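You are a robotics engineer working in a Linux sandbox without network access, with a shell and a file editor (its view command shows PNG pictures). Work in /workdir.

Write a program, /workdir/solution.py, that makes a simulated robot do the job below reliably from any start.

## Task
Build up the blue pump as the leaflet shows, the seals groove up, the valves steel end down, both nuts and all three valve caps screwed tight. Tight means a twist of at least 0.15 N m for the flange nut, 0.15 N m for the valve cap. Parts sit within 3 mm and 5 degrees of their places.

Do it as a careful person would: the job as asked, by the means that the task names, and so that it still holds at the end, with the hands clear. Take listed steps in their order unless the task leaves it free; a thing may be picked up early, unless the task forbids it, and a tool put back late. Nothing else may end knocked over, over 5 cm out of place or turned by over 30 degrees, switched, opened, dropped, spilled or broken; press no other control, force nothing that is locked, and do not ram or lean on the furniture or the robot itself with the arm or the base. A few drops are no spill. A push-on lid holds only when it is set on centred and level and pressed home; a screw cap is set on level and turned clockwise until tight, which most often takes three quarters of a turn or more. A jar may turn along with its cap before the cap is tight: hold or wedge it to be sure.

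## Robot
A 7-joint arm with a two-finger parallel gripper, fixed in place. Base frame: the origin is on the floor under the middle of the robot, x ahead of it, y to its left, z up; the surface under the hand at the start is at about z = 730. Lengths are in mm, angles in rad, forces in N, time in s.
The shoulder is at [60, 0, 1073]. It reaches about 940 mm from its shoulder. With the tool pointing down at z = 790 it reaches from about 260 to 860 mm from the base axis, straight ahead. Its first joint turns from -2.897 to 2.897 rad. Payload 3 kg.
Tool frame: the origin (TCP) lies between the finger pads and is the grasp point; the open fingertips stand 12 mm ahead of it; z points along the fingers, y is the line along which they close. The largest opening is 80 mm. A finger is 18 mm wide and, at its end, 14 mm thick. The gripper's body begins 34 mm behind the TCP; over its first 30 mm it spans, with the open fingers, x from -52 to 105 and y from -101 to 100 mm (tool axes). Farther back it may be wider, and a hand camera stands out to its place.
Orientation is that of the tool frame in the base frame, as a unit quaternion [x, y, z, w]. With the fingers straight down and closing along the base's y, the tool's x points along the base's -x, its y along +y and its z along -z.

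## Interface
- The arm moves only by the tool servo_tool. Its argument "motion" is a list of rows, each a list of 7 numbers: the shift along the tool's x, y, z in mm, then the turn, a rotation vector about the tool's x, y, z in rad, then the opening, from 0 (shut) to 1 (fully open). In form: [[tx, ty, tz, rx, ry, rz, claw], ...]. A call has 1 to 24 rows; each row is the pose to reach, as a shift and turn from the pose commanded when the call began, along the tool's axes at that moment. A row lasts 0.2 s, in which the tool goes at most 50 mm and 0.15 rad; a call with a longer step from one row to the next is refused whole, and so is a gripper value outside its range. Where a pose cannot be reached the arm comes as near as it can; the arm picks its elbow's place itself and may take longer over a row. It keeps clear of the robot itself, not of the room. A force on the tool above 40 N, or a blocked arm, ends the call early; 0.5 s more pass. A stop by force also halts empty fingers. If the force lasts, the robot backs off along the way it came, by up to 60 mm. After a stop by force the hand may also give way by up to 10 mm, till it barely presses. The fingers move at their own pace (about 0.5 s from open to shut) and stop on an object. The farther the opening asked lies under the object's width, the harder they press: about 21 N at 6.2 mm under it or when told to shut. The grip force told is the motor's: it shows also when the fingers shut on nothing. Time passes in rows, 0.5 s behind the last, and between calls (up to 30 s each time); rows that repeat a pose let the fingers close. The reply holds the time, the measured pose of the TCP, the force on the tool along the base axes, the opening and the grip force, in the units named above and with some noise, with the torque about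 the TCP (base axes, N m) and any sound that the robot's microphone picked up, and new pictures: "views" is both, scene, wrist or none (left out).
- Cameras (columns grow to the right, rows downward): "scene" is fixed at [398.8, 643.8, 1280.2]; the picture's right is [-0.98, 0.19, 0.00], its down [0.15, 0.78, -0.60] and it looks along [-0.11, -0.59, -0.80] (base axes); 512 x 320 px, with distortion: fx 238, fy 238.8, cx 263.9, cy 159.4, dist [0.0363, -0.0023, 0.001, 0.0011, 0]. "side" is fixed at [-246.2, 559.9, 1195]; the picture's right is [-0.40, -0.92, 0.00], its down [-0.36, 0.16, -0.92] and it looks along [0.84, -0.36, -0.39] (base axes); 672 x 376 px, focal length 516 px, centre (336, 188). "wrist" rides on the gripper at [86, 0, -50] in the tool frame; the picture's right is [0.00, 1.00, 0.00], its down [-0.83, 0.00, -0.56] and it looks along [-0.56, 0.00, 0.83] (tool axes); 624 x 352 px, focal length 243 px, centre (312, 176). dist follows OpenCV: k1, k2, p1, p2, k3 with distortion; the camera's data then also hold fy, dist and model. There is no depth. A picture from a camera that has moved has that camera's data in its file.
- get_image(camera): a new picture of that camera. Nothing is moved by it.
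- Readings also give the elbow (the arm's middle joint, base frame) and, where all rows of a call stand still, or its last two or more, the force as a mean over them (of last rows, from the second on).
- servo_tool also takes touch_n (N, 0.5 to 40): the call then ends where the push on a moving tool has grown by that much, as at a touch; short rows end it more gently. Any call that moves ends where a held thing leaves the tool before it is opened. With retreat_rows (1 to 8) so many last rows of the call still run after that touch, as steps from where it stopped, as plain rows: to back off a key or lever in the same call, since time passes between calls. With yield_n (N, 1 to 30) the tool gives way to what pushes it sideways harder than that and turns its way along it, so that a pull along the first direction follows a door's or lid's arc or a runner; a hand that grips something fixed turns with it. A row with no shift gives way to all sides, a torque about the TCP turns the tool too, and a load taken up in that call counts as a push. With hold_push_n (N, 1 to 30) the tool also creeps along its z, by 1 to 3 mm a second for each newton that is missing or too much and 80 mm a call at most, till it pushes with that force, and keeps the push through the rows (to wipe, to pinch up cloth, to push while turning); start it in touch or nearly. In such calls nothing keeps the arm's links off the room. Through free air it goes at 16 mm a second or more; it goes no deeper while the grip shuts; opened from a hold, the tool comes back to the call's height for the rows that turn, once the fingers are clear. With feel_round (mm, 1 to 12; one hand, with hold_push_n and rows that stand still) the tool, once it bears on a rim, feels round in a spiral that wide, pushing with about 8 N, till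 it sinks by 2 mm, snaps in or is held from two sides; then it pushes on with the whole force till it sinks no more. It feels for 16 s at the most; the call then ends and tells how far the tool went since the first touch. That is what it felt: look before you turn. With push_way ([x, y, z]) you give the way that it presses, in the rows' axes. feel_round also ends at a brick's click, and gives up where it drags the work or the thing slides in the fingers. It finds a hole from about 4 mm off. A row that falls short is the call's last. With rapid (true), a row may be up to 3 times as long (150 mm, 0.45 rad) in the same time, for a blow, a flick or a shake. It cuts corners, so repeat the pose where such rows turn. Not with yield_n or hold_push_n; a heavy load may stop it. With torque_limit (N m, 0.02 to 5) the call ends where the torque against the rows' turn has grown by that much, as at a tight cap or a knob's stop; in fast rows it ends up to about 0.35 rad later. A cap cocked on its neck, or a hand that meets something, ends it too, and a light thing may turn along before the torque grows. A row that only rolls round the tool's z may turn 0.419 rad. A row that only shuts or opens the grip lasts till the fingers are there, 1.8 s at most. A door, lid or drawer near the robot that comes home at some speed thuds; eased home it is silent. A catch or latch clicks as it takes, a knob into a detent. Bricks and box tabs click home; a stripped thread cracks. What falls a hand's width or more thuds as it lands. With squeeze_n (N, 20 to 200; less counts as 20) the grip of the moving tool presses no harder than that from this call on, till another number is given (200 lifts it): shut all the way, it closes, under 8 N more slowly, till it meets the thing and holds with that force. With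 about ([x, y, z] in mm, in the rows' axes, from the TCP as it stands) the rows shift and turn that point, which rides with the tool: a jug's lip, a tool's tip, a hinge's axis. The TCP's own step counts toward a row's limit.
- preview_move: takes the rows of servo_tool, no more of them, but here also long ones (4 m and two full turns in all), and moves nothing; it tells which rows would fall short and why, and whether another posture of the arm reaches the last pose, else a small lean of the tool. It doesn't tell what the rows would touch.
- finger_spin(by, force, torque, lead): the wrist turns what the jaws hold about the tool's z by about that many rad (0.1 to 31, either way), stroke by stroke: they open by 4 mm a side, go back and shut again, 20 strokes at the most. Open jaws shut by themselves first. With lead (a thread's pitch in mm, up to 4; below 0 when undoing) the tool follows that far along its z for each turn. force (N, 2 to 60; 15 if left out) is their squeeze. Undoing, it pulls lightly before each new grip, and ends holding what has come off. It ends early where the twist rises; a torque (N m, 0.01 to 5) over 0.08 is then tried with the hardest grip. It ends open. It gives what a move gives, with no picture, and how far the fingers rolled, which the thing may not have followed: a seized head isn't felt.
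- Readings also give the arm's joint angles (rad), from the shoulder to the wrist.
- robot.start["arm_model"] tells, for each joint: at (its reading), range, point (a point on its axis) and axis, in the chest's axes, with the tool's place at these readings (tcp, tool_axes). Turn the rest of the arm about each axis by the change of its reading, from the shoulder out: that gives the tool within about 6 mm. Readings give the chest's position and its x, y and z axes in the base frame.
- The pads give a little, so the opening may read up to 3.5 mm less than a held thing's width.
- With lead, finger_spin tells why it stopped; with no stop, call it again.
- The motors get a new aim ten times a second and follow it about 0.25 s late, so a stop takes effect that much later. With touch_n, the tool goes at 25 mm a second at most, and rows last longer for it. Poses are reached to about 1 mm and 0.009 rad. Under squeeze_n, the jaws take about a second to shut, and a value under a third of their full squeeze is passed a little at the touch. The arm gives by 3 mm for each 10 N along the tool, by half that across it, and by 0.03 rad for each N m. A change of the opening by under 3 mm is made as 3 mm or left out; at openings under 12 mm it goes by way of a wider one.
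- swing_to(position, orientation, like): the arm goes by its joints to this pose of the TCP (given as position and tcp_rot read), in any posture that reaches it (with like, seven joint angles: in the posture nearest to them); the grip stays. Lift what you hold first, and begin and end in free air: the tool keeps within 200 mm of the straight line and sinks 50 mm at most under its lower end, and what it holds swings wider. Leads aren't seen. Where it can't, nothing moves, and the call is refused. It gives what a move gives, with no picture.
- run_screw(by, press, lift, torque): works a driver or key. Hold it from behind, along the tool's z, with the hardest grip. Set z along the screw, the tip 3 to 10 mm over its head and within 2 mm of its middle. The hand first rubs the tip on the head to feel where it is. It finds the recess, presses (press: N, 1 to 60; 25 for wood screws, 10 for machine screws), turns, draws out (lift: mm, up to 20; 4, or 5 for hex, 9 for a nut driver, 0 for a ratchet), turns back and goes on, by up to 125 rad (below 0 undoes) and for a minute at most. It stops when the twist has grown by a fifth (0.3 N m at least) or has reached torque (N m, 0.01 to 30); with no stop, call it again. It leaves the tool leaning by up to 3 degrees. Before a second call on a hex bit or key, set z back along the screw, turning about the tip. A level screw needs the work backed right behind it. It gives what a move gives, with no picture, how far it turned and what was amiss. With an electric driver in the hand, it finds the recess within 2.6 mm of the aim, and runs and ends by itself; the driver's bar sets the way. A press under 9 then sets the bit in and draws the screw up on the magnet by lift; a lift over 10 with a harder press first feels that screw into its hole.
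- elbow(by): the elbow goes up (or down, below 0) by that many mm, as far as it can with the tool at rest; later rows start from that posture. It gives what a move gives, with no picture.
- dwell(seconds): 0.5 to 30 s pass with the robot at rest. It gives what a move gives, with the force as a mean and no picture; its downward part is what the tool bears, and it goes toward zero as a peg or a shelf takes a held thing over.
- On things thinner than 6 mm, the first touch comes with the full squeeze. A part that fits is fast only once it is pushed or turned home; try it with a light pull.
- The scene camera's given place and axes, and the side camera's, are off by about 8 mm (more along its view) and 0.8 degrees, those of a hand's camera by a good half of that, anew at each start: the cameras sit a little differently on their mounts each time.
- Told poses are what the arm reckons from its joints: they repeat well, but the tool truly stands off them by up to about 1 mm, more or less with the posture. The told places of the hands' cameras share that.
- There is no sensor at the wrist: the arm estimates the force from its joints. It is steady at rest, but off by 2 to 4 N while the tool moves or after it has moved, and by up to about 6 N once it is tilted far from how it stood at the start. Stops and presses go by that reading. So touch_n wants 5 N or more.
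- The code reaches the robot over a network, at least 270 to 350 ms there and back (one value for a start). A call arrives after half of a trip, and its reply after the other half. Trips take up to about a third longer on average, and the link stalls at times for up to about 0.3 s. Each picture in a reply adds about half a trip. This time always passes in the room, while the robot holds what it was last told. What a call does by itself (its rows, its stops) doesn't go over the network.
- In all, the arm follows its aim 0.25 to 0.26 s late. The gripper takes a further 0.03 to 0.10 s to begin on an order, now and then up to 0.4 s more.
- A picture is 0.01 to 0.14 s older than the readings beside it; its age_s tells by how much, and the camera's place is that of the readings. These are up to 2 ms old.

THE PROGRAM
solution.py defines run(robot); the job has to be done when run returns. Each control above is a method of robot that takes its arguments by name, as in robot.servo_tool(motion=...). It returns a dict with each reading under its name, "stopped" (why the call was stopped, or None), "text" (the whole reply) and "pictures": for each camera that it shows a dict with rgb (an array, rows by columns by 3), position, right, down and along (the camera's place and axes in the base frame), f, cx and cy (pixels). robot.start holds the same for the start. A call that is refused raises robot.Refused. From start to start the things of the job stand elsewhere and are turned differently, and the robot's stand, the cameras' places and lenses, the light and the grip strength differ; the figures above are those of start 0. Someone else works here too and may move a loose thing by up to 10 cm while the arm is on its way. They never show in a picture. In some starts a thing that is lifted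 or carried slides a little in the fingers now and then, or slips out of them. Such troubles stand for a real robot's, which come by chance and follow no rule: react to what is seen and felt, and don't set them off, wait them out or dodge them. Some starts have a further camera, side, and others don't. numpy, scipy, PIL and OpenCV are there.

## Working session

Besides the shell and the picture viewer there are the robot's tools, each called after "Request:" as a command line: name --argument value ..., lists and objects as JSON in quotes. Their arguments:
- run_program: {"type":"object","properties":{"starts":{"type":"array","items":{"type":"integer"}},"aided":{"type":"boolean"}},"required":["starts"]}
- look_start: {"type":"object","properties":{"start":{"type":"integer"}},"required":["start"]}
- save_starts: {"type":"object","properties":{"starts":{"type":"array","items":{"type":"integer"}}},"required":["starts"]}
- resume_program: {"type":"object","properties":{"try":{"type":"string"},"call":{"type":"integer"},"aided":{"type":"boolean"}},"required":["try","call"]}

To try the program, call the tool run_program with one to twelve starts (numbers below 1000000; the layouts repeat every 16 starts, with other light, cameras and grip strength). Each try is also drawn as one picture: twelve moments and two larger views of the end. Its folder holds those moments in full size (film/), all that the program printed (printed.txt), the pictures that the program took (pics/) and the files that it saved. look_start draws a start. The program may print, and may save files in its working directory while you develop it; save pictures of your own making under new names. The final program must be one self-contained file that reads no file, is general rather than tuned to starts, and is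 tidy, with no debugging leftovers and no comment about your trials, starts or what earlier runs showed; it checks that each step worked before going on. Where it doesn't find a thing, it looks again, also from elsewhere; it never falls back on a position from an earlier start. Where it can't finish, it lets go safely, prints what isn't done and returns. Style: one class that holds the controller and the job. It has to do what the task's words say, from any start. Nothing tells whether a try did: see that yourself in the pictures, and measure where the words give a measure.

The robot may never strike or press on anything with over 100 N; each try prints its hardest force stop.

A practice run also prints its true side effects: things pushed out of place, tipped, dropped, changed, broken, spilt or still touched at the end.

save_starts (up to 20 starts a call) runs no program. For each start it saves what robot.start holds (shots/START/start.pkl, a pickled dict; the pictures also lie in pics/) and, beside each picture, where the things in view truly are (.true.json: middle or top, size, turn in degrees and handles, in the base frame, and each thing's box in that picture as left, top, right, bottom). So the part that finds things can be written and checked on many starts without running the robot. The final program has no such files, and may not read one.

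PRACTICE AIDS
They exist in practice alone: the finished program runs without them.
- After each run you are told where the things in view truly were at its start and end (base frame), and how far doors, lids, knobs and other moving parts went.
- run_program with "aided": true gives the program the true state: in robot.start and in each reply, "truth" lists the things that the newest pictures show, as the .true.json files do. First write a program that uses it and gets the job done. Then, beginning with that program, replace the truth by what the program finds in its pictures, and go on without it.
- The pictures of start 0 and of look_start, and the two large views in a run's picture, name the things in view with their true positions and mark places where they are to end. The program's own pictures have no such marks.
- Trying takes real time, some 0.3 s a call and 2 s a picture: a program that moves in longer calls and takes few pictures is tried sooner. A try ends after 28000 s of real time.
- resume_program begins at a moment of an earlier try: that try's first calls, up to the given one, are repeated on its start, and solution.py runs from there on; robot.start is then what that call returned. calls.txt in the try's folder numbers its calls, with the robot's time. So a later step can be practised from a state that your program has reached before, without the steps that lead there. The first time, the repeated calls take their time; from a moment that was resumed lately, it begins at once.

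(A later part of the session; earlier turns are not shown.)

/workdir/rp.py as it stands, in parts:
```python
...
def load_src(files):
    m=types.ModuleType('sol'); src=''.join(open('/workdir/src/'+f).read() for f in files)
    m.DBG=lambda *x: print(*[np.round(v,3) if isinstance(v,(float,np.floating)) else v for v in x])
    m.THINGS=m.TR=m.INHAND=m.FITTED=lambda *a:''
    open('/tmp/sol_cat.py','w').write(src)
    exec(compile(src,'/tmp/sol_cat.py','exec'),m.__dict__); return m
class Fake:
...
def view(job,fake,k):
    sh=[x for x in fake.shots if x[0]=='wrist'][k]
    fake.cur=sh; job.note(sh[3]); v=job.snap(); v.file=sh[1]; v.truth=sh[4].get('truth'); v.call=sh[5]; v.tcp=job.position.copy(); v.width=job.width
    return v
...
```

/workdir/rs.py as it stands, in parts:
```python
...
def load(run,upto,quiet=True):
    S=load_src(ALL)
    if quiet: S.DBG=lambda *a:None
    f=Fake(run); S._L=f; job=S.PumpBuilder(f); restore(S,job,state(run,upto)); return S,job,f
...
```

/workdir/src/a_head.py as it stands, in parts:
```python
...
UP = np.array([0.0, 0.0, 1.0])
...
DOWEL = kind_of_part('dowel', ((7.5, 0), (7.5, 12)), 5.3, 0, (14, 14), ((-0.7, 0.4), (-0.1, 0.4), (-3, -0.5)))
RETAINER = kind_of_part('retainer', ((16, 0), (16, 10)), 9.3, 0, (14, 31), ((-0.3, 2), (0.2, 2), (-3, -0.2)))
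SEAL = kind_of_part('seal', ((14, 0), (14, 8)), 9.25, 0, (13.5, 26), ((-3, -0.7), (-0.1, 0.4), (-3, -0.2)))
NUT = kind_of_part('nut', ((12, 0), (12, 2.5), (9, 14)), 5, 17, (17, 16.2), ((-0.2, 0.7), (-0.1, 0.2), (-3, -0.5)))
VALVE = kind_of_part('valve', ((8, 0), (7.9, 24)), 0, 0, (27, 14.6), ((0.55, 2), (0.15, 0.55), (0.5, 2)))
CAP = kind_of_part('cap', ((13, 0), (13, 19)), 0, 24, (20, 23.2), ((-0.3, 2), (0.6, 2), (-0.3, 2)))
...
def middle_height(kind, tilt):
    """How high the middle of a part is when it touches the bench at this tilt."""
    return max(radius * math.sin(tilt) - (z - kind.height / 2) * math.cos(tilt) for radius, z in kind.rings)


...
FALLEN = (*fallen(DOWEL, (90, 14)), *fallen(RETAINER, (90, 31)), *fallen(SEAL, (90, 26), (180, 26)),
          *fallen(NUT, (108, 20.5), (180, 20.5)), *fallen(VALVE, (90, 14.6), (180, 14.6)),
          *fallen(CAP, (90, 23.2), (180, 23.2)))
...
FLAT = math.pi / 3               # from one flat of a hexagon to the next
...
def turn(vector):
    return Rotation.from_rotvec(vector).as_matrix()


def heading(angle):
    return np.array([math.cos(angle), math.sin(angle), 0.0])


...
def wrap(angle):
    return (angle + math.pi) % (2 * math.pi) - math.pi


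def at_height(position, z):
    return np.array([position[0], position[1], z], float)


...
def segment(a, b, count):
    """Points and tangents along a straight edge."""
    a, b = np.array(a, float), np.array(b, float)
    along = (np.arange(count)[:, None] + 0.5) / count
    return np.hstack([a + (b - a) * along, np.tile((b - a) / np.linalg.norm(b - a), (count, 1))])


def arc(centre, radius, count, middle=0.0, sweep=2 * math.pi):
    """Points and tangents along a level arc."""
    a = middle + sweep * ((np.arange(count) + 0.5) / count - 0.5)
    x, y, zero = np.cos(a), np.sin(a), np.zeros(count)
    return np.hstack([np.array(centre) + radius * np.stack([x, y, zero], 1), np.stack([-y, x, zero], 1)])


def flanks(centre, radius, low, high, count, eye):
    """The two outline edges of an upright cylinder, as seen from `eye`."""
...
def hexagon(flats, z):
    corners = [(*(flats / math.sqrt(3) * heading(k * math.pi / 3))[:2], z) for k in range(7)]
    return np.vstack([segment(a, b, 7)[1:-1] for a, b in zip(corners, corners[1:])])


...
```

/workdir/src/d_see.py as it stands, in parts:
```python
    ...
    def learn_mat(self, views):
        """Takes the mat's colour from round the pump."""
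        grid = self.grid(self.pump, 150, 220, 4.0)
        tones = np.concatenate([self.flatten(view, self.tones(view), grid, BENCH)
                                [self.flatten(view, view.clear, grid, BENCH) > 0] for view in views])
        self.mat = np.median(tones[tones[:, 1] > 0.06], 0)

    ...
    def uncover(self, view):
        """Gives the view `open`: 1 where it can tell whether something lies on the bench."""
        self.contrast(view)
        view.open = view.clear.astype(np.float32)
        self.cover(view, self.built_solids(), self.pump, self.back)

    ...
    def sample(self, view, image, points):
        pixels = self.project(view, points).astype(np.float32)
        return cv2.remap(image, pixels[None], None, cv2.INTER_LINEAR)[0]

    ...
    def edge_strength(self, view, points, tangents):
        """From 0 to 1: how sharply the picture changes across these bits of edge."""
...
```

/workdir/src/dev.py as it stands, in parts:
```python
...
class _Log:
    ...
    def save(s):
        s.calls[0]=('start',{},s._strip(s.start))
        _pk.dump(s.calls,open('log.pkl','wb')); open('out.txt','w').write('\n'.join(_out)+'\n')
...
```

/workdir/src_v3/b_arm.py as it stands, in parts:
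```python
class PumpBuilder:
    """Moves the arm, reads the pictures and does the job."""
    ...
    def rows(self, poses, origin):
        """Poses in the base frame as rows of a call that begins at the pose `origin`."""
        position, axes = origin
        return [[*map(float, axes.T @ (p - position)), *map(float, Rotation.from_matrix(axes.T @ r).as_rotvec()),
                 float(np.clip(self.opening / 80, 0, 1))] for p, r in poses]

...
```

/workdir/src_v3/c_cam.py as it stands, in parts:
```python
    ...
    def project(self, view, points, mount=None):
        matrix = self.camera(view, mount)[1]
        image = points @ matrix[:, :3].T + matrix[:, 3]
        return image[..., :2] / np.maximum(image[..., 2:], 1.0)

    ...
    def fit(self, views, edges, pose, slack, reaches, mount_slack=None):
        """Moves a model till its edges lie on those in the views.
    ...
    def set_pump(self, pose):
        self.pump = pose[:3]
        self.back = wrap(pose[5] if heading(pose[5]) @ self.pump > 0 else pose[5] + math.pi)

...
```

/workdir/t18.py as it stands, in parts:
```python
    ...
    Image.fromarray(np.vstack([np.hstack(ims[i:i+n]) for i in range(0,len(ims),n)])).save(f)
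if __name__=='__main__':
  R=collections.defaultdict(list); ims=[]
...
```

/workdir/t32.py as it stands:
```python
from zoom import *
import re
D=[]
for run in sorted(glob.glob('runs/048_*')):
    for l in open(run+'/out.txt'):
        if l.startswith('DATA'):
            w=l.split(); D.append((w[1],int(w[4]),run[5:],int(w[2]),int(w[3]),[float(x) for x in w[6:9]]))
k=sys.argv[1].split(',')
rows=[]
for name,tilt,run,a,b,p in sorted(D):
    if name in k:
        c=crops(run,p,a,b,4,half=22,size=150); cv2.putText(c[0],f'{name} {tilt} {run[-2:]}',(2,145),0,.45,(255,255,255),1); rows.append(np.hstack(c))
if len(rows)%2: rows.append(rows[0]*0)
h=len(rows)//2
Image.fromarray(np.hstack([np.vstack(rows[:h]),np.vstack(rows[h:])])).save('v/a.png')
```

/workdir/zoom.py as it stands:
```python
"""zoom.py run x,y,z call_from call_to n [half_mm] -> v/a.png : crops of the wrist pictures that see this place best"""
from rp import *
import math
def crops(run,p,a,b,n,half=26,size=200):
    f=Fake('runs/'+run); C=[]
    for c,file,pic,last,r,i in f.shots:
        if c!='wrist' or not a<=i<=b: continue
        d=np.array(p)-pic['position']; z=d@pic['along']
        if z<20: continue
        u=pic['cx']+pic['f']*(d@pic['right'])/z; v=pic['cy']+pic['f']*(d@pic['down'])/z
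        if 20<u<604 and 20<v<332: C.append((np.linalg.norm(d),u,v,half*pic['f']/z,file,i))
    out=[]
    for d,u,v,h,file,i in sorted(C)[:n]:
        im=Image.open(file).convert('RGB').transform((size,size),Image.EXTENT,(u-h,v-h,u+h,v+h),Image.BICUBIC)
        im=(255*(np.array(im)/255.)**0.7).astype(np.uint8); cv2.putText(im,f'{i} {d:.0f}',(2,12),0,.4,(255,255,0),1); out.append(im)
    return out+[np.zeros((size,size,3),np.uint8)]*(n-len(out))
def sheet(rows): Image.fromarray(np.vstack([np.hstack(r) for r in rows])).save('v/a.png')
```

View /workdir/v/b.png

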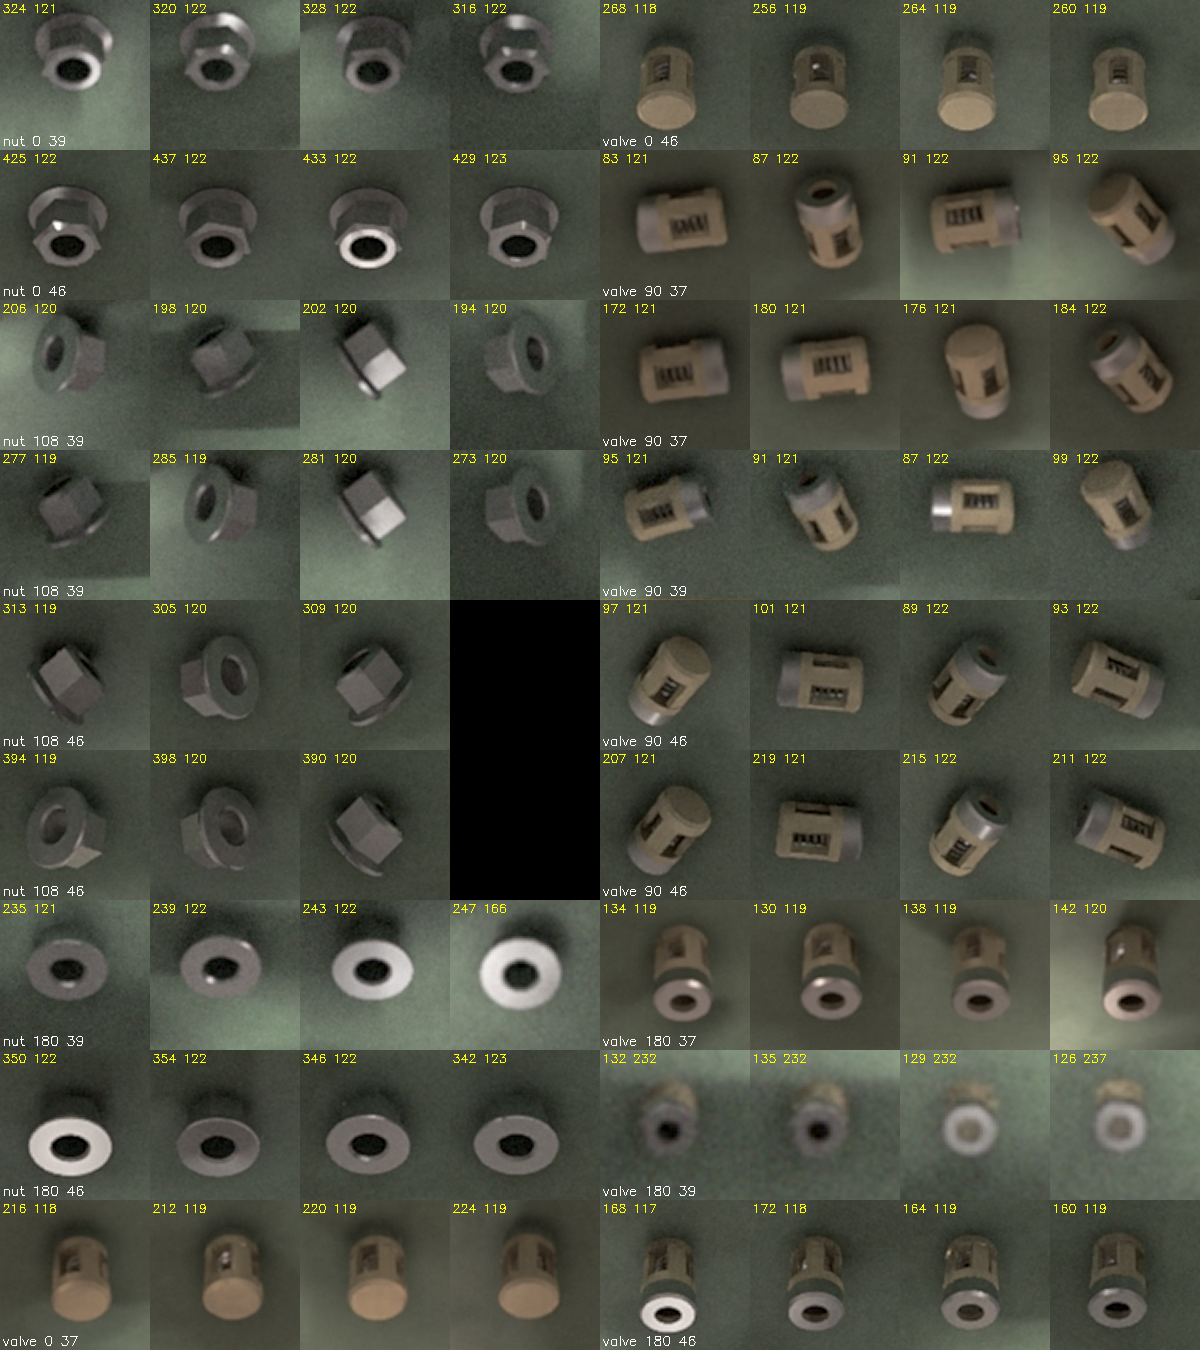

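View /workdir/v/a.png

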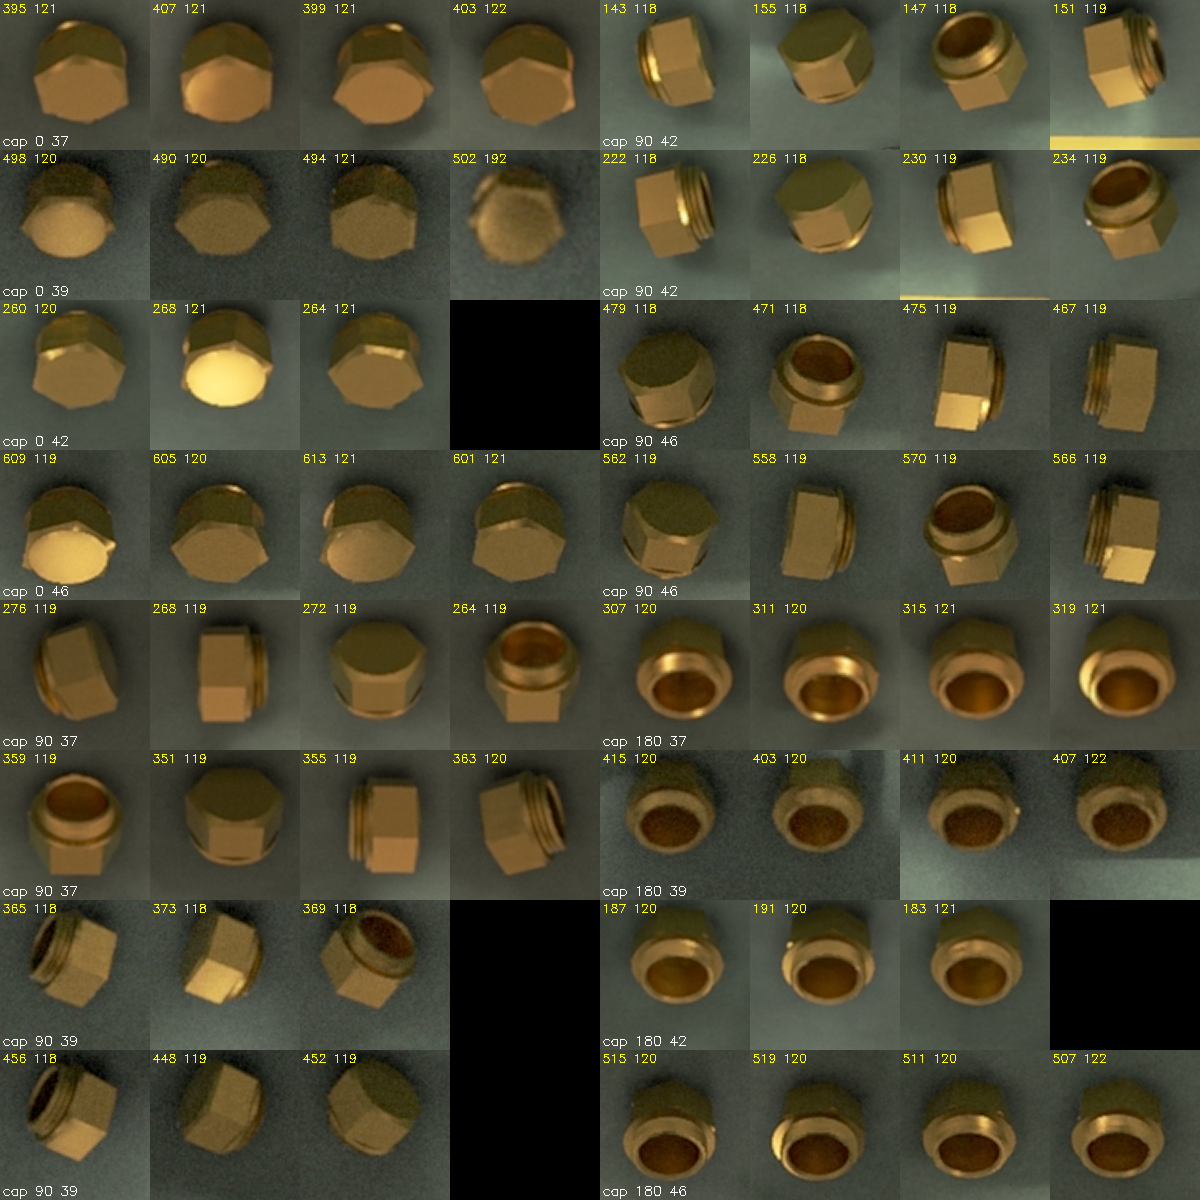

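```bash
cd /workdir && python3 t32.py dowel,seal
```

```text
(no output)
```

View /workdir/v/a.png

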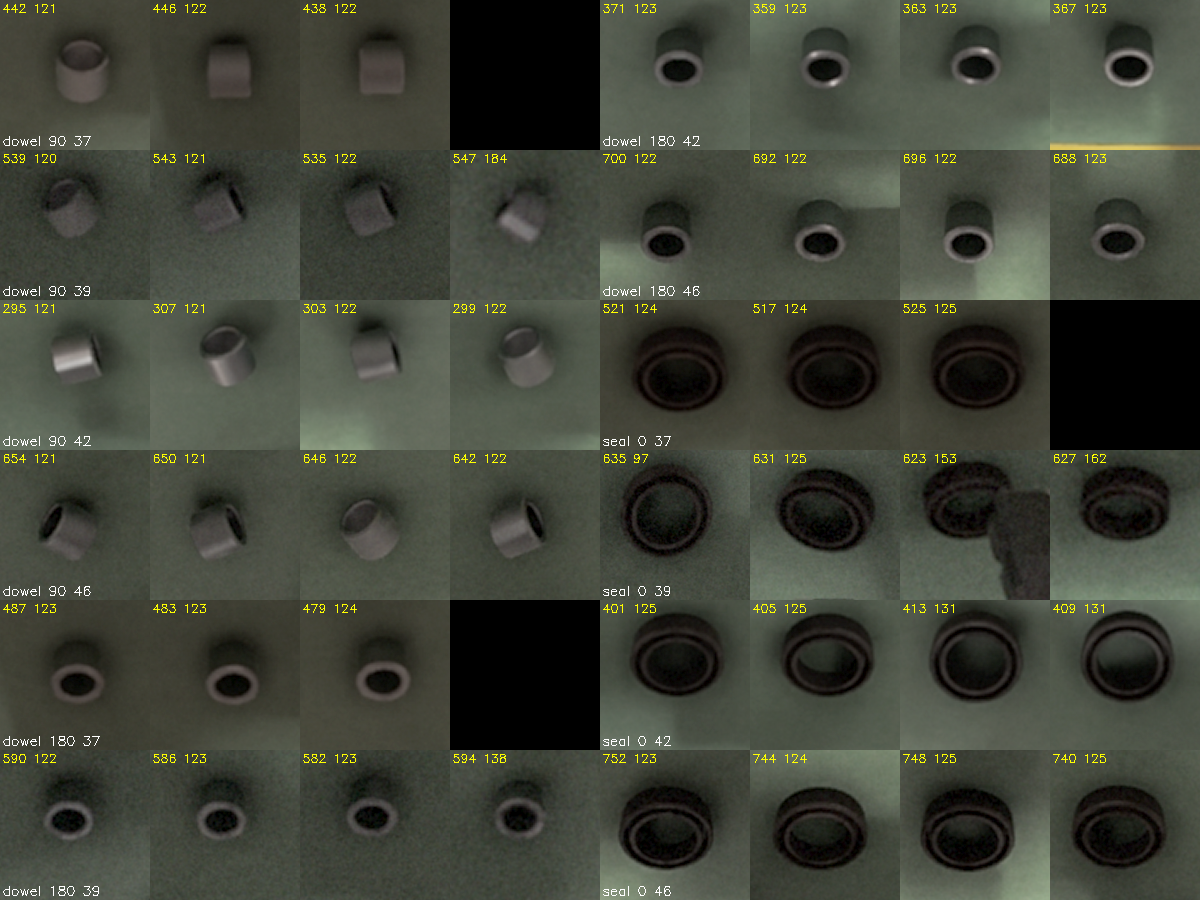

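```bash
cd /workdir && cp -r src src_v4 && cat ed.py && cat > t33.py <<'E'
import json,glob
S=set()
for f in glob.glob('shots/*/pics/*.true.json')+glob.glob('shots/*/*.true.json'):
    d=json.load(open(f)); d=d['things'] if isinstance(d,dict) else d
    for t in d: S.add((t['name'],t.get('tilt')))
print(sorted(S,key=str))
E
python3 t33.py
cat > mkfd.py <<'E'
"""dataset of close views of turned parts -> v/fd.pkl"""
from rp import *
import re,math
S=load_src(['a_head.py','b_arm.py','c_cam.py','d_see.py','e_plan.py','f_job.py']); S.DBG=lambda *a:None
out=[]
for run in sorted(sum([glob.glob(f'runs/{p}_*') for p in sys.argv[1:]],[])):
    L=open(run+'/out.txt').read().split('\n')
    c=[l for l in L if l.startswith('calib')][-1]; a=[np.array(x.split(),float) for x in re.findall(r'\[(.*?)\]',c)]
    f=Fake(run); S._L=f; job=S.PumpBuilder(f)
    W=[x for x in f.shots if x[0]=='wrist']
    V=[view(job,f,k) for k in range(15)]
    job.mount=a[1].copy(); pose,share=job.fit(V[1:],S.pump_edges,a[0],[5,5,0,0,0,0.02],(9,6,4,3,2,2,2),S.MOUNT_SLACK); job.set_pump(pose)
    job.learn_mat(V[1:7])
    for l in L:
        if l.startswith('DATA'):
            w=l.split(); vs=[view(job,f,k) for k,x in enumerate(W) if int(w[2])<=x[5]<=int(w[3])]
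            for v in vs: job.uncover(v); v.truth=None
            out.append(dict(run=run[5:],name=w[1],tilt=int(w[4]),top=float(w[5]),p=np.array(w[6:9],float),yaw=float(w[9]),views=vs,mount=job.mount.copy(),mat=job.mat))
pickle.dump(out,open('v/fd.pkl','wb')); print(len(out))
E
python3 mkfd.py 048
```

```text
def sub(f,a,b):
    s=open('/workdir/src/'+f).read(); assert s.count(a)==1,(f,a,s.count(a)); open('/workdir/src/'+f,'w').write(s.replace(a,b))
def between(f,a,b,new):
    s=open('/workdir/src/'+f).read(); i=s.index(a); j=s.index(b,i) if b else len(s); open('/workdir/src/'+f,'w').write(s[:i]+new+s[j:])
[('alloy pump head', 0), ('cage valve', 0), ('cup seal', 0), ('flange nut', 0), ('hollow dowel', 0), ('seal retainer', 0), ('valve cap', 0)]
46
```

```bash
cd /workdir && cat > t34.py <<'E'
from rp import *
import math,time
from types import SimpleNamespace as NS
S=load_src(['a_head.py','b_arm.py','c_cam.py','d_see.py','e_plan.py','f_job.py']); S.DBG=lambda *a:None
globals().update({k:v for k,v in vars(S).items() if not k.startswith('__')})
D=pickle.load(open('v/fd.pkl','rb'))
SH={'dowel':(((7.5,0,12),),(5.3,5.3)),'retainer':(((16,0,10),),(9.3,9.3)),'seal':(((14,0,8),),(9.25,9.25)),
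 'nut':(((12,0,2.2),(8.5,3,13.5)),(5,5)),'valve':(((8,0,5.5),(7.9,5.5,24)),(3.8,0)),'cap':(((10,0,4.5),(13,4.5,7),(12,7,18.5)),(8.3,0))}
def any_edges(kind,eye):
    part=getattr(kind,'upright',kind); drums,bores=SH[part.name]
    tipped=turn([0,kind.tilt,0]); foot=middle_height(part,kind.tilt)*UP-tipped@(part.height/2*UP)
    eye=(eye-foot)@tipped
    edges=[arc((0,0,z),b,16) for b,z in zip(bores,(0,part.height)) if b]
    for radius,low,high in drums:
        if 2*radius==part.flats:
            rim=hexagon(part.flats,0); a=turn(math.pi/6*UP); rim=np.hstack([rim[:,:3]@a.T,rim[:,3:]@a.T])
            if kind.tilt<math.pi:
                edges.append(rim+[0,0,high,0,0,0])
                if kind.tilt: edges+=[segment(c+low*UP,c+high*UP,4) for c in [part.flats/math.sqrt(3)*heading(math.pi/6+k*FLAT) for k in range(6)]]
        else:
            edges+=[arc((0,0,z),radius,24) for z in ((low,high) if high-low>4.6 else (low,))]
            if high-low>4.6: edges.append(flanks(np.zeros(2),radius,low,high,round((high-low)/2),eye))
    edges=np.vstack(edges)
    way=eye-edges[:,:3]; way/=np.linalg.norm(way,axis=1,keepdims=True)
    rays=edges[:,None,:3]+np.arange(1,30)[:,None]*way[:,None]
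    r,z=np.hypot(rays[...,0],rays[...,1]),rays[...,2]
    hidden=np.any([(r<radius-0.3)&(z>low)&(z<high) for radius,low,high in drums],0).any(1)
    edges=edges[~hidden]
    return np.hstack([foot+edges[:,:3]@tipped.T,edges[:,3:]@tipped.T])
def pin2(job,views,kind,place,play,step=1.0):
    steps=np.arange(-play,play+.1,step); shifts=np.array([(x,y,0) for x in steps for y in steps]); best=-1,
    lying=0<kind.tilt<math.pi
    for yaw in np.arange(36 if lying else 6 if kind.flats else 1)*math.pi/18:
        axes,total,count=turn(yaw*UP),0,1e-6
        for view in views:
            edges=any_edges(kind,(view.eye-place)@axes)
            s,c=job.edge_strength(view,place+shifts[:,None]+edges[:,:3]@axes.T,edges[:,3:]@axes.T)
            total,count=total+s.sum(1),count+np.maximum(c.sum(1),len(edges)/2)
        merit=total/count
        if merit.max()>best[0]: best=merit.max(),[*(place+shifts[merit.argmax()]),0,0,yaw]
    pose,share=job.fit(views,lambda eye:any_edges(kind,eye),best[1],[1,1,0,0,0,.1*bool(lying or kind.flats)],(2,1.5,1.5))
    return pose,best[0],share
if __name__=='__main__':
    job=PumpBuilder.__new__(PumpBuilder); rng=np.random.default_rng(0); rows=[]
    for d in sorted(D,key=lambda d:(d['name'],d['tilt'])):
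        job.mount=d['mount']; R=[]
        p=at_height(d['p'],730)
        for K in (DOWEL,RETAINER,SEAL,NUT,VALVE,CAP,*FALLEN):
            if K.name==d['name']:
                pose,s,sh=pin2(job,d['views'],K,p+[2.3,-3.4,0],6); R.append((round(math.degrees(K.tilt)),s,sh,pose,K))
        ok=[r for r in R if r[0]==d['tilt'] or r[0]==0 and d['name']=='dowel' and d['tilt']==180][0]
        print(d['name'],d['tilt'],d['run'][-2:],len(d['views']),' | '.join(f'{r[0]}: {r[1]:.2f} {r[2]:.2f}' for r in R),' err',(ok[3][:2]-p[:2]).round(1),round(math.degrees(wrap(ok[3][5]-d['top']))) if 0<d['tilt']<180 else '')
        if d['run'][-2:] in sys.argv[1:]:
            row=[]
            for v in d['views'][:3]:
                u=job.project(v,d['p']); im=cv2.warpAffine((255*(v.rgb/255.)**.7).astype(np.uint8),np.array([[2.2,0,90-2.2*u[0]],[0,2.2,90-2.2*u[1]]]),(180,180),flags=cv2.INTER_CUBIC)
                a=turn(ok[3][5]*UP); e=any_edges(ok[4],(v.eye-ok[3][:3])@a)
                for q in (job.project(v,ok[3][:3]+e[:,:3]@a.T)-u)*2.2+90: cv2.circle(im,(round(q[0]),round(q[1])),1,(0,255,255),-1)
                row.append(im)
            rows.append(np.hstack(row))
    if len(rows)%2: rows.append(rows[0]*0)
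    h=len(rows)//2
    if h: Image.fromarray(np.hstack([np.vstack(rows[:h]),np.vstack(rows[h:])])).save('v/a.png')
E
time python3 t34.py 46
```

```text
cap 0 37 4 0: 0.67 0.55 | 90: 0.25 0.18 | 180: 0.29 0.17  err [0.1 0.6] 
cap 0 39 4 0: 0.67 0.69 | 90: 0.30 0.38 | 180: 0.33 0.28  err [0.9 0.6] 
cap 0 42 3 0: 0.68 0.54 | 90: 0.27 0.26 | 180: 0.34 0.21  err [-0.  -0.7] 
cap 0 46 4 0: 0.64 0.53 | 90: 0.25 0.29 | 180: 0.33 0.28  err [-0.9  0.5] 
cap 90 37 4 0: 0.36 0.35 | 90: 0.56 0.44 | 180: 0.24 0.26  err [0.5 0.5] -2
cap 90 37 4 0: 0.36 0.37 | 90: 0.56 0.49 | 180: 0.25 0.27  err [1.4 0.8] -2
cap 90 39 3 0: 0.39 0.38 | 90: 0.59 0.49 | 180: 0.28 0.36  err [-0.7  0.5] -1
cap 90 39 3 0: 0.37 0.36 | 90: 0.54 0.56 | 180: 0.28 0.32  err [0.3 0.6] 0
cap 90 42 4 0: 0.36 0.31 | 90: 0.55 0.41 | 180: 0.25 0.25  err [ 0.1 -0.5] 0
cap 90 42 4 0: 0.34 0.37 | 90: 0.51 0.42 | 180: 0.24 0.21  err [ 0.3 -0.5] 0
cap 90 46 4 0: 0.33 0.36 | 90: 0.51 0.51 | 180: 0.23 0.30  err [ 0.2 -0.4] -4
cap 90 46 4 0: 0.35 0.36 | 90: 0.54 0.56 | 180: 0.23 0.29  err [-0.2 -0.4] -4
cap 180 37 4 0: 0.41 0.29 | 90: 0.28 0.24 | 180: 0.64 0.49  err [1.  0.4] 
cap 180 39 4 0: 0.40 0.40 | 90: 0.28 0.43 | 180: 0.63 0.49  err [-0.4  0.4] 
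cap 180 42 3 0: 0.43 0.34 | 90: 0.30 0.30 | 180: 0.64 0.48  err [ 0.3 -0.3] 
cap 180 46 4 0: 0.40 0.36 | 90: 0.27 0.34 | 180: 0.63 0.55  err [-0.6  0.7] 
dowel 90 37 3 0: 0.35 0.39 | 90: 0.49 0.62  err [-0.   0.8] 180
dowel 90 39 4 0: 0.37 0.46 | 90: 0.43 0.48  err [ 0.5 -0.3] 2
dowel 90 42 4 0: 0.32 0.34 | 90: 0.42 0.51  err [ 0.3 -0.6] -1
dowel 90 46 4 0: 0.35 0.42 | 90: 0.47 0.52  err [-0.4  0.7] -5
dowel 180 37 3 0: 0.66 0.62 | 90: 0.37 0.34  err [0.7 0.7] 
dowel 180 39 4 0: 0.63 0.64 | 90: 0.36 0.43  err [0.5 0.6] 
dowel 180 42 4 0: 0.67 0.61 | 90: 0.36 0.36  err [-0.6 -0.5] 
dowel 180 46 4 0: 0.66 0.61 | 90: 0.36 0.37  err [-0.6  0.5] 
nut 0 39 4 0: 0.68 0.72 | 108: 0.32 0.38 | 180: 0.41 0.49  err [-0.7 -0.7] 
nut 0 46 4 0: 0.72 0.58 | 108: 0.27 0.33 | 180: 0.43 0.34  err [-0.6  0.4] 
nut 108 39 4 0: 0.27 0.33 | 108: 0.49 0.55 | 180: 0.26 0.40  err [-0.7 -0.2] -10
nut 108 39 4 0: 0.28 0.32 | 108: 0.51 0.52 | 180: 0.26 0.33  err [-0.7 -0.6] 0
nut 108 46 3 0: 0.28 0.28 | 108: 0.51 0.54 | 180: 0.27 0.28  err [-0.6 -0.3] -4
nut 108 46 3 0: 0.29 0.36 | 108: 0.49 0.60 | 180: 0.27 0.31  err [-0.6  0.6] 3
nut 180 39 4 0: 0.40 0.28 | 108: 0.37 0.29 | 180: 0.79 0.85  err [-0.9 -0.1] 
nut 180 46 4 0: 0.39 0.32 | 108: 0.31 0.28 | 180: 0.84 0.61  err [-0.8 -0.5] 
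seal 0 37 3 0: 0.63 0.62 | 90: 0.29 0.14 | 180: 0.63 0.62  err [ 1.1 -0. ] 
seal 0 39 4 0: 0.66 0.57 | 90: 0.28 0.43 | 180: 0.66 0.57  err [1.1 0.9] 
seal 0 42 4 0: 0.68 0.61 | 90: 0.31 0.24 | 180: 0.68 0.61  err [-0.1  0.2] 
seal 0 46 4 0: 0.69 0.71 | 90: 0.30 0.29 | 180: 0.69 0.71  err [-0.3  0.6] 
valve 0 37 4 0: 0.52 0.52 | 90: 0.22 0.28 | 180: 0.37 0.33  err [0.8 0.5] 
valve 0 46 4 0: 0.54 0.57 | 90: 0.25 0.34 | 180: 0.35 0.44  err [0.2 0.7] 
valve 90 37 4 0: 0.29 0.28 | 90: 0.42 0.48 | 180: 0.22 0.24  err [ 1.1 -0.4] -180
valve 90 37 4 0: 0.34 0.31 | 90: 0.48 0.45 | 180: 0.24 0.22  err [ 0.2 -0.3] 180
valve 90 39 4 0: 0.29 0.41 | 90: 0.47 0.62 | 180: 0.22 0.38  err [0.6 0.4] 0
valve 90 46 4 0: 0.27 0.35 | 90: 0.45 0.65 | 180: 0.22 0.28  err [ 0.1 -0.8] -1
valve 90 46 4 0: 0.28 0.39 | 90: 0.44 0.57 | 180: 0.20 0.24  err [-0.6 -0.2] 2
valve 180 37 4 0: 0.43 0.47 | 90: 0.25 0.25 | 180: 0.51 0.49  err [0.2 0.6] 
valve 180 39 4 0: 0.44 0.59 | 90: 0.30 0.38 | 180: 0.55 0.63  err [-0.  -0.1] 
valve 180 46 4 0: 0.49 0.53 | 90: 0.24 0.35 | 180: 0.60 0.61  err [-0.6  0.4] 
real	0m21.261s
user	0m19.814s
sys	0m1.404s
```

View /workdir/v/a.png

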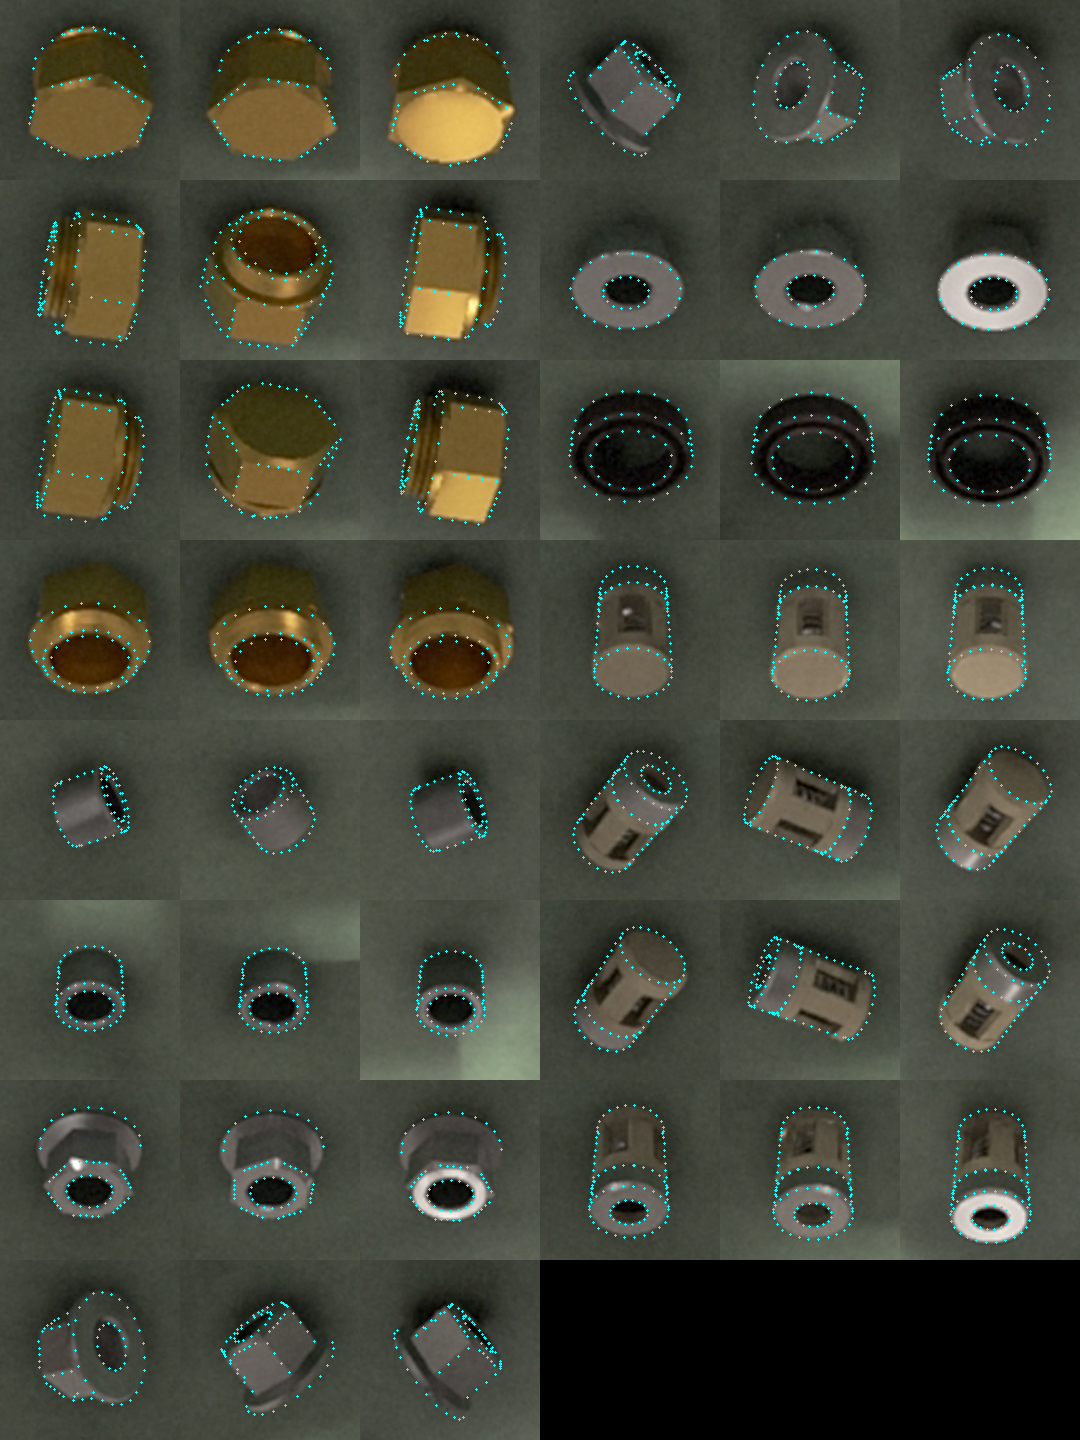

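```bash
cd /workdir && cat > t35.py <<'E'
from t34 import *
job=PumpBuilder.__new__(PumpBuilder)
for d in sorted(D,key=lambda d:(d['name'],d['tilt'])):
    job.mount=d['mount']; R=[]; p=at_height(d['p'],730)
    for K in (DOWEL,RETAINER,SEAL,NUT,VALVE,CAP,*FALLEN):
        pose,s,sh=pin2(job,d['views'],K,p+[2.3,-3.4,0],6); R.append((s,sh,K,pose))
    R.sort(key=lambda r:-r[0]); K,pose=R[0][2:]; part=getattr(K,'upright',K)
    pts=np.vstack([arc(pose[:3]+middle_height(part,K.tilt)*UP,r,12)[:,:3] for r in (0.4*part.radius,0.7*part.radius)])
    tone=np.median(np.vstack([job.sample(v,v.tone,pts) for v in d['views']]),0)
    x=''
    if d['name']=='seal':
        x=np.array([np.mean([job.sample(v,v.tone,arc(pose[:3]+8*UP,r,32)[:,:3])[:,0].mean() for v in d['views']]) for r in np.arange(9,14.6,.5)]).round(2)
    if d['name']=='valve' and K.tilt==math.pi/2:
        x=np.array([np.mean([job.sample(v,v.tone,np.array([pose[:3]+16*UP+a*heading(d['top'])]))[0,2] for v in d['views']]) for a in (-9.3,9.5)]).round(2)
    print(d['name'],d['tilt'],d['run'][-2:],' | '.join(f'{r[2].name[:3]}{math.degrees(r[2].tilt):.0f} {r[0]:.2f}' for r in R[:3]),tone.round(2),x)
E
time python3 t35.py
```

```text
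cap 0 37 cap0 0.67 | nut0 0.29 | cap180 0.29 [0.36 0.1  1.06] 
cap 0 39 cap0 0.67 | cap180 0.33 | sea0 0.33 [0.27 0.12 0.99] 
cap 0 42 cap0 0.68 | cap180 0.34 | sea0 0.31 [0.35 0.13 1.02] 
cap 0 46 cap0 0.64 | cap180 0.33 | nut0 0.30 [0.29 0.13 1.01] 
cap 90 37 cap90 0.56 | val0 0.37 | sea0 0.37 [0.24 0.14 1.04] 
cap 90 37 cap90 0.56 | sea0 0.36 | sea180 0.36 [0.25 0.14 1.03] 
cap 90 39 cap90 0.59 | dow90 0.40 | nut108 0.39 [0.25 0.13 1.06] 
cap 90 39 cap90 0.54 | cap0 0.37 | dow90 0.35 [0.23 0.14 1.01] 
cap 90 42 cap90 0.55 | cap0 0.36 | dow90 0.35 [0.11 0.11 1.09] 
cap 90 42 cap90 0.51 | cap0 0.34 | dow90 0.34 [0.13 0.12 1.05] 
cap 90 46 cap90 0.51 | dow90 0.37 | val0 0.37 [0.2  0.13 1.  ] 
cap 90 46 cap90 0.54 | dow90 0.37 | cap0 0.35 [0.22 0.13 1.01] 
cap 180 37 cap180 0.64 | nut180 0.49 | cap0 0.41 [-0.15  0.14  1.34] 
cap 180 39 cap180 0.63 | nut180 0.48 | cap0 0.40 [-0.29  0.1   1.26] 
cap 180 42 cap180 0.64 | nut180 0.49 | cap0 0.43 [-0.24  0.15  1.33] 
cap 180 46 cap180 0.63 | nut180 0.47 | cap0 0.40 [-0.23  0.09  1.16] 
dowel 90 37 dow90 0.49 | dow0 0.35 | val0 0.33 [ 0.33 -0.13 -0.03] 
dowel 90 39 dow90 0.43 | dow0 0.37 | nut108 0.30 [ 0.12 -0.13 -0.02] 
dowel 90 42 dow90 0.42 | dow0 0.32 | nut0 0.26 [ 0.07 -0.14  0.  ] 
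dowel 90 46 dow90 0.47 | dow0 0.35 | nut108 0.28 [ 0.13 -0.13 -0.01] 
dowel 180 37 dow0 0.66 | nut0 0.43 | dow90 0.37 [-0.3  -0.08 -0.03] 
dowel 180 39 dow0 0.63 | nut0 0.40 | dow90 0.36 [-0.47 -0.11 -0.03] 
dowel 180 42 dow0 0.67 | dow90 0.36 | nut0 0.33 [-0.39 -0.09 -0.01] 
dowel 180 46 dow0 0.66 | dow90 0.36 | nut0 0.32 [-0.39 -0.11 -0.01] 
nut 0 39 nut0 0.68 | dow0 0.47 | nut180 0.41 [-0.16 -0.09  0.01] 
nut 0 46 nut0 0.72 | dow0 0.48 | nut180 0.43 [ 0.01 -0.09 -0.  ] 
nut 108 39 nut108 0.49 | dow90 0.37 | dow0 0.29 [ 0.14 -0.11  0.  ] 
nut 108 39 nut108 0.51 | dow90 0.37 | val90 0.29 [ 0.17 -0.11  0.  ] 
nut 108 46 nut108 0.51 | dow90 0.37 | dow0 0.30 [ 0.2  -0.12  0.02] 
nut 108 46 nut108 0.49 | dow90 0.31 | nut0 0.29 [ 0.28 -0.11 -0.  ] 
nut 180 39 nut180 0.79 | cap180 0.44 | nut0 0.40 [ 0.34 -0.13  0.  ] 
nut 180 46 nut180 0.84 | nut0 0.39 | cap180 0.35 [ 0.56 -0.15  0.01] 
seal 0 37 sea0 0.63 | sea180 0.63 | dow90 0.45 [-1.19 -0.13  0.02] [-0.94 -0.78 -0.79 -0.97 -1.2  -1.3  -1.15 -0.88 -0.64 -0.5  -0.44 -0.43]
seal 0 39 sea0 0.66 | sea180 0.66 | nut0 0.48 [-0.98 -0.11  0.08] [-1.02 -0.93 -0.93 -1.05 -1.21 -1.3  -1.22 -1.02 -0.81 -0.65 -0.55 -0.49]
seal 0 42 sea0 0.68 | sea180 0.68 | nut0 0.48 [-1.08 -0.11  0.04] [-0.93 -0.78 -0.8  -1.05 -1.35 -1.46 -1.28 -0.98 -0.73 -0.6  -0.53 -0.49]
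seal 0 46 sea0 0.69 | sea180 0.69 | dow90 0.46 [-1.11 -0.13  0.04] [-1.04 -0.84 -0.85 -1.11 -1.46 -1.6  -1.39 -1.   -0.68 -0.51 -0.44 -0.44]
valve 0 37 val0 0.52 | val180 0.37 | dow90 0.29 [ 0.3  -0.06  0.26] 
valve 0 46 val0 0.54 | val180 0.35 | dow90 0.29 [ 0.16 -0.06  0.26] 
valve 90 37 val90 0.42 | dow90 0.39 | nut108 0.32 [ 0.3  -0.09  0.25] [0.05 0.3 ]
valve 90 37 val90 0.48 | dow90 0.39 | dow0 0.36 [ 0.56 -0.08  0.24] [0.02 0.24]
valve 90 39 val90 0.47 | dow90 0.40 | dow0 0.34 [ 0.57 -0.09  0.28] [0.01 0.31]
valve 90 46 val90 0.45 | dow90 0.39 | nut108 0.33 [ 0.54 -0.08  0.25] [0.01 0.26]
valve 90 46 val90 0.44 | dow90 0.34 | nut108 0.33 [ 0.58 -0.09  0.24] [0.01 0.27]
valve 180 37 val180 0.51 | val0 0.43 | dow0 0.32 [ 0.02 -0.05  0.12] 
valve 180 39 val180 0.55 | val0 0.44 | dow0 0.44 [ 0.08 -0.13  0.03] 
valve 180 46 val180 0.60 | val0 0.49 | dow0 0.31 [ 0.2  -0.05  0.15] 
real	1m38.185s
user	1m36.445s
sys	0m1.122s
```

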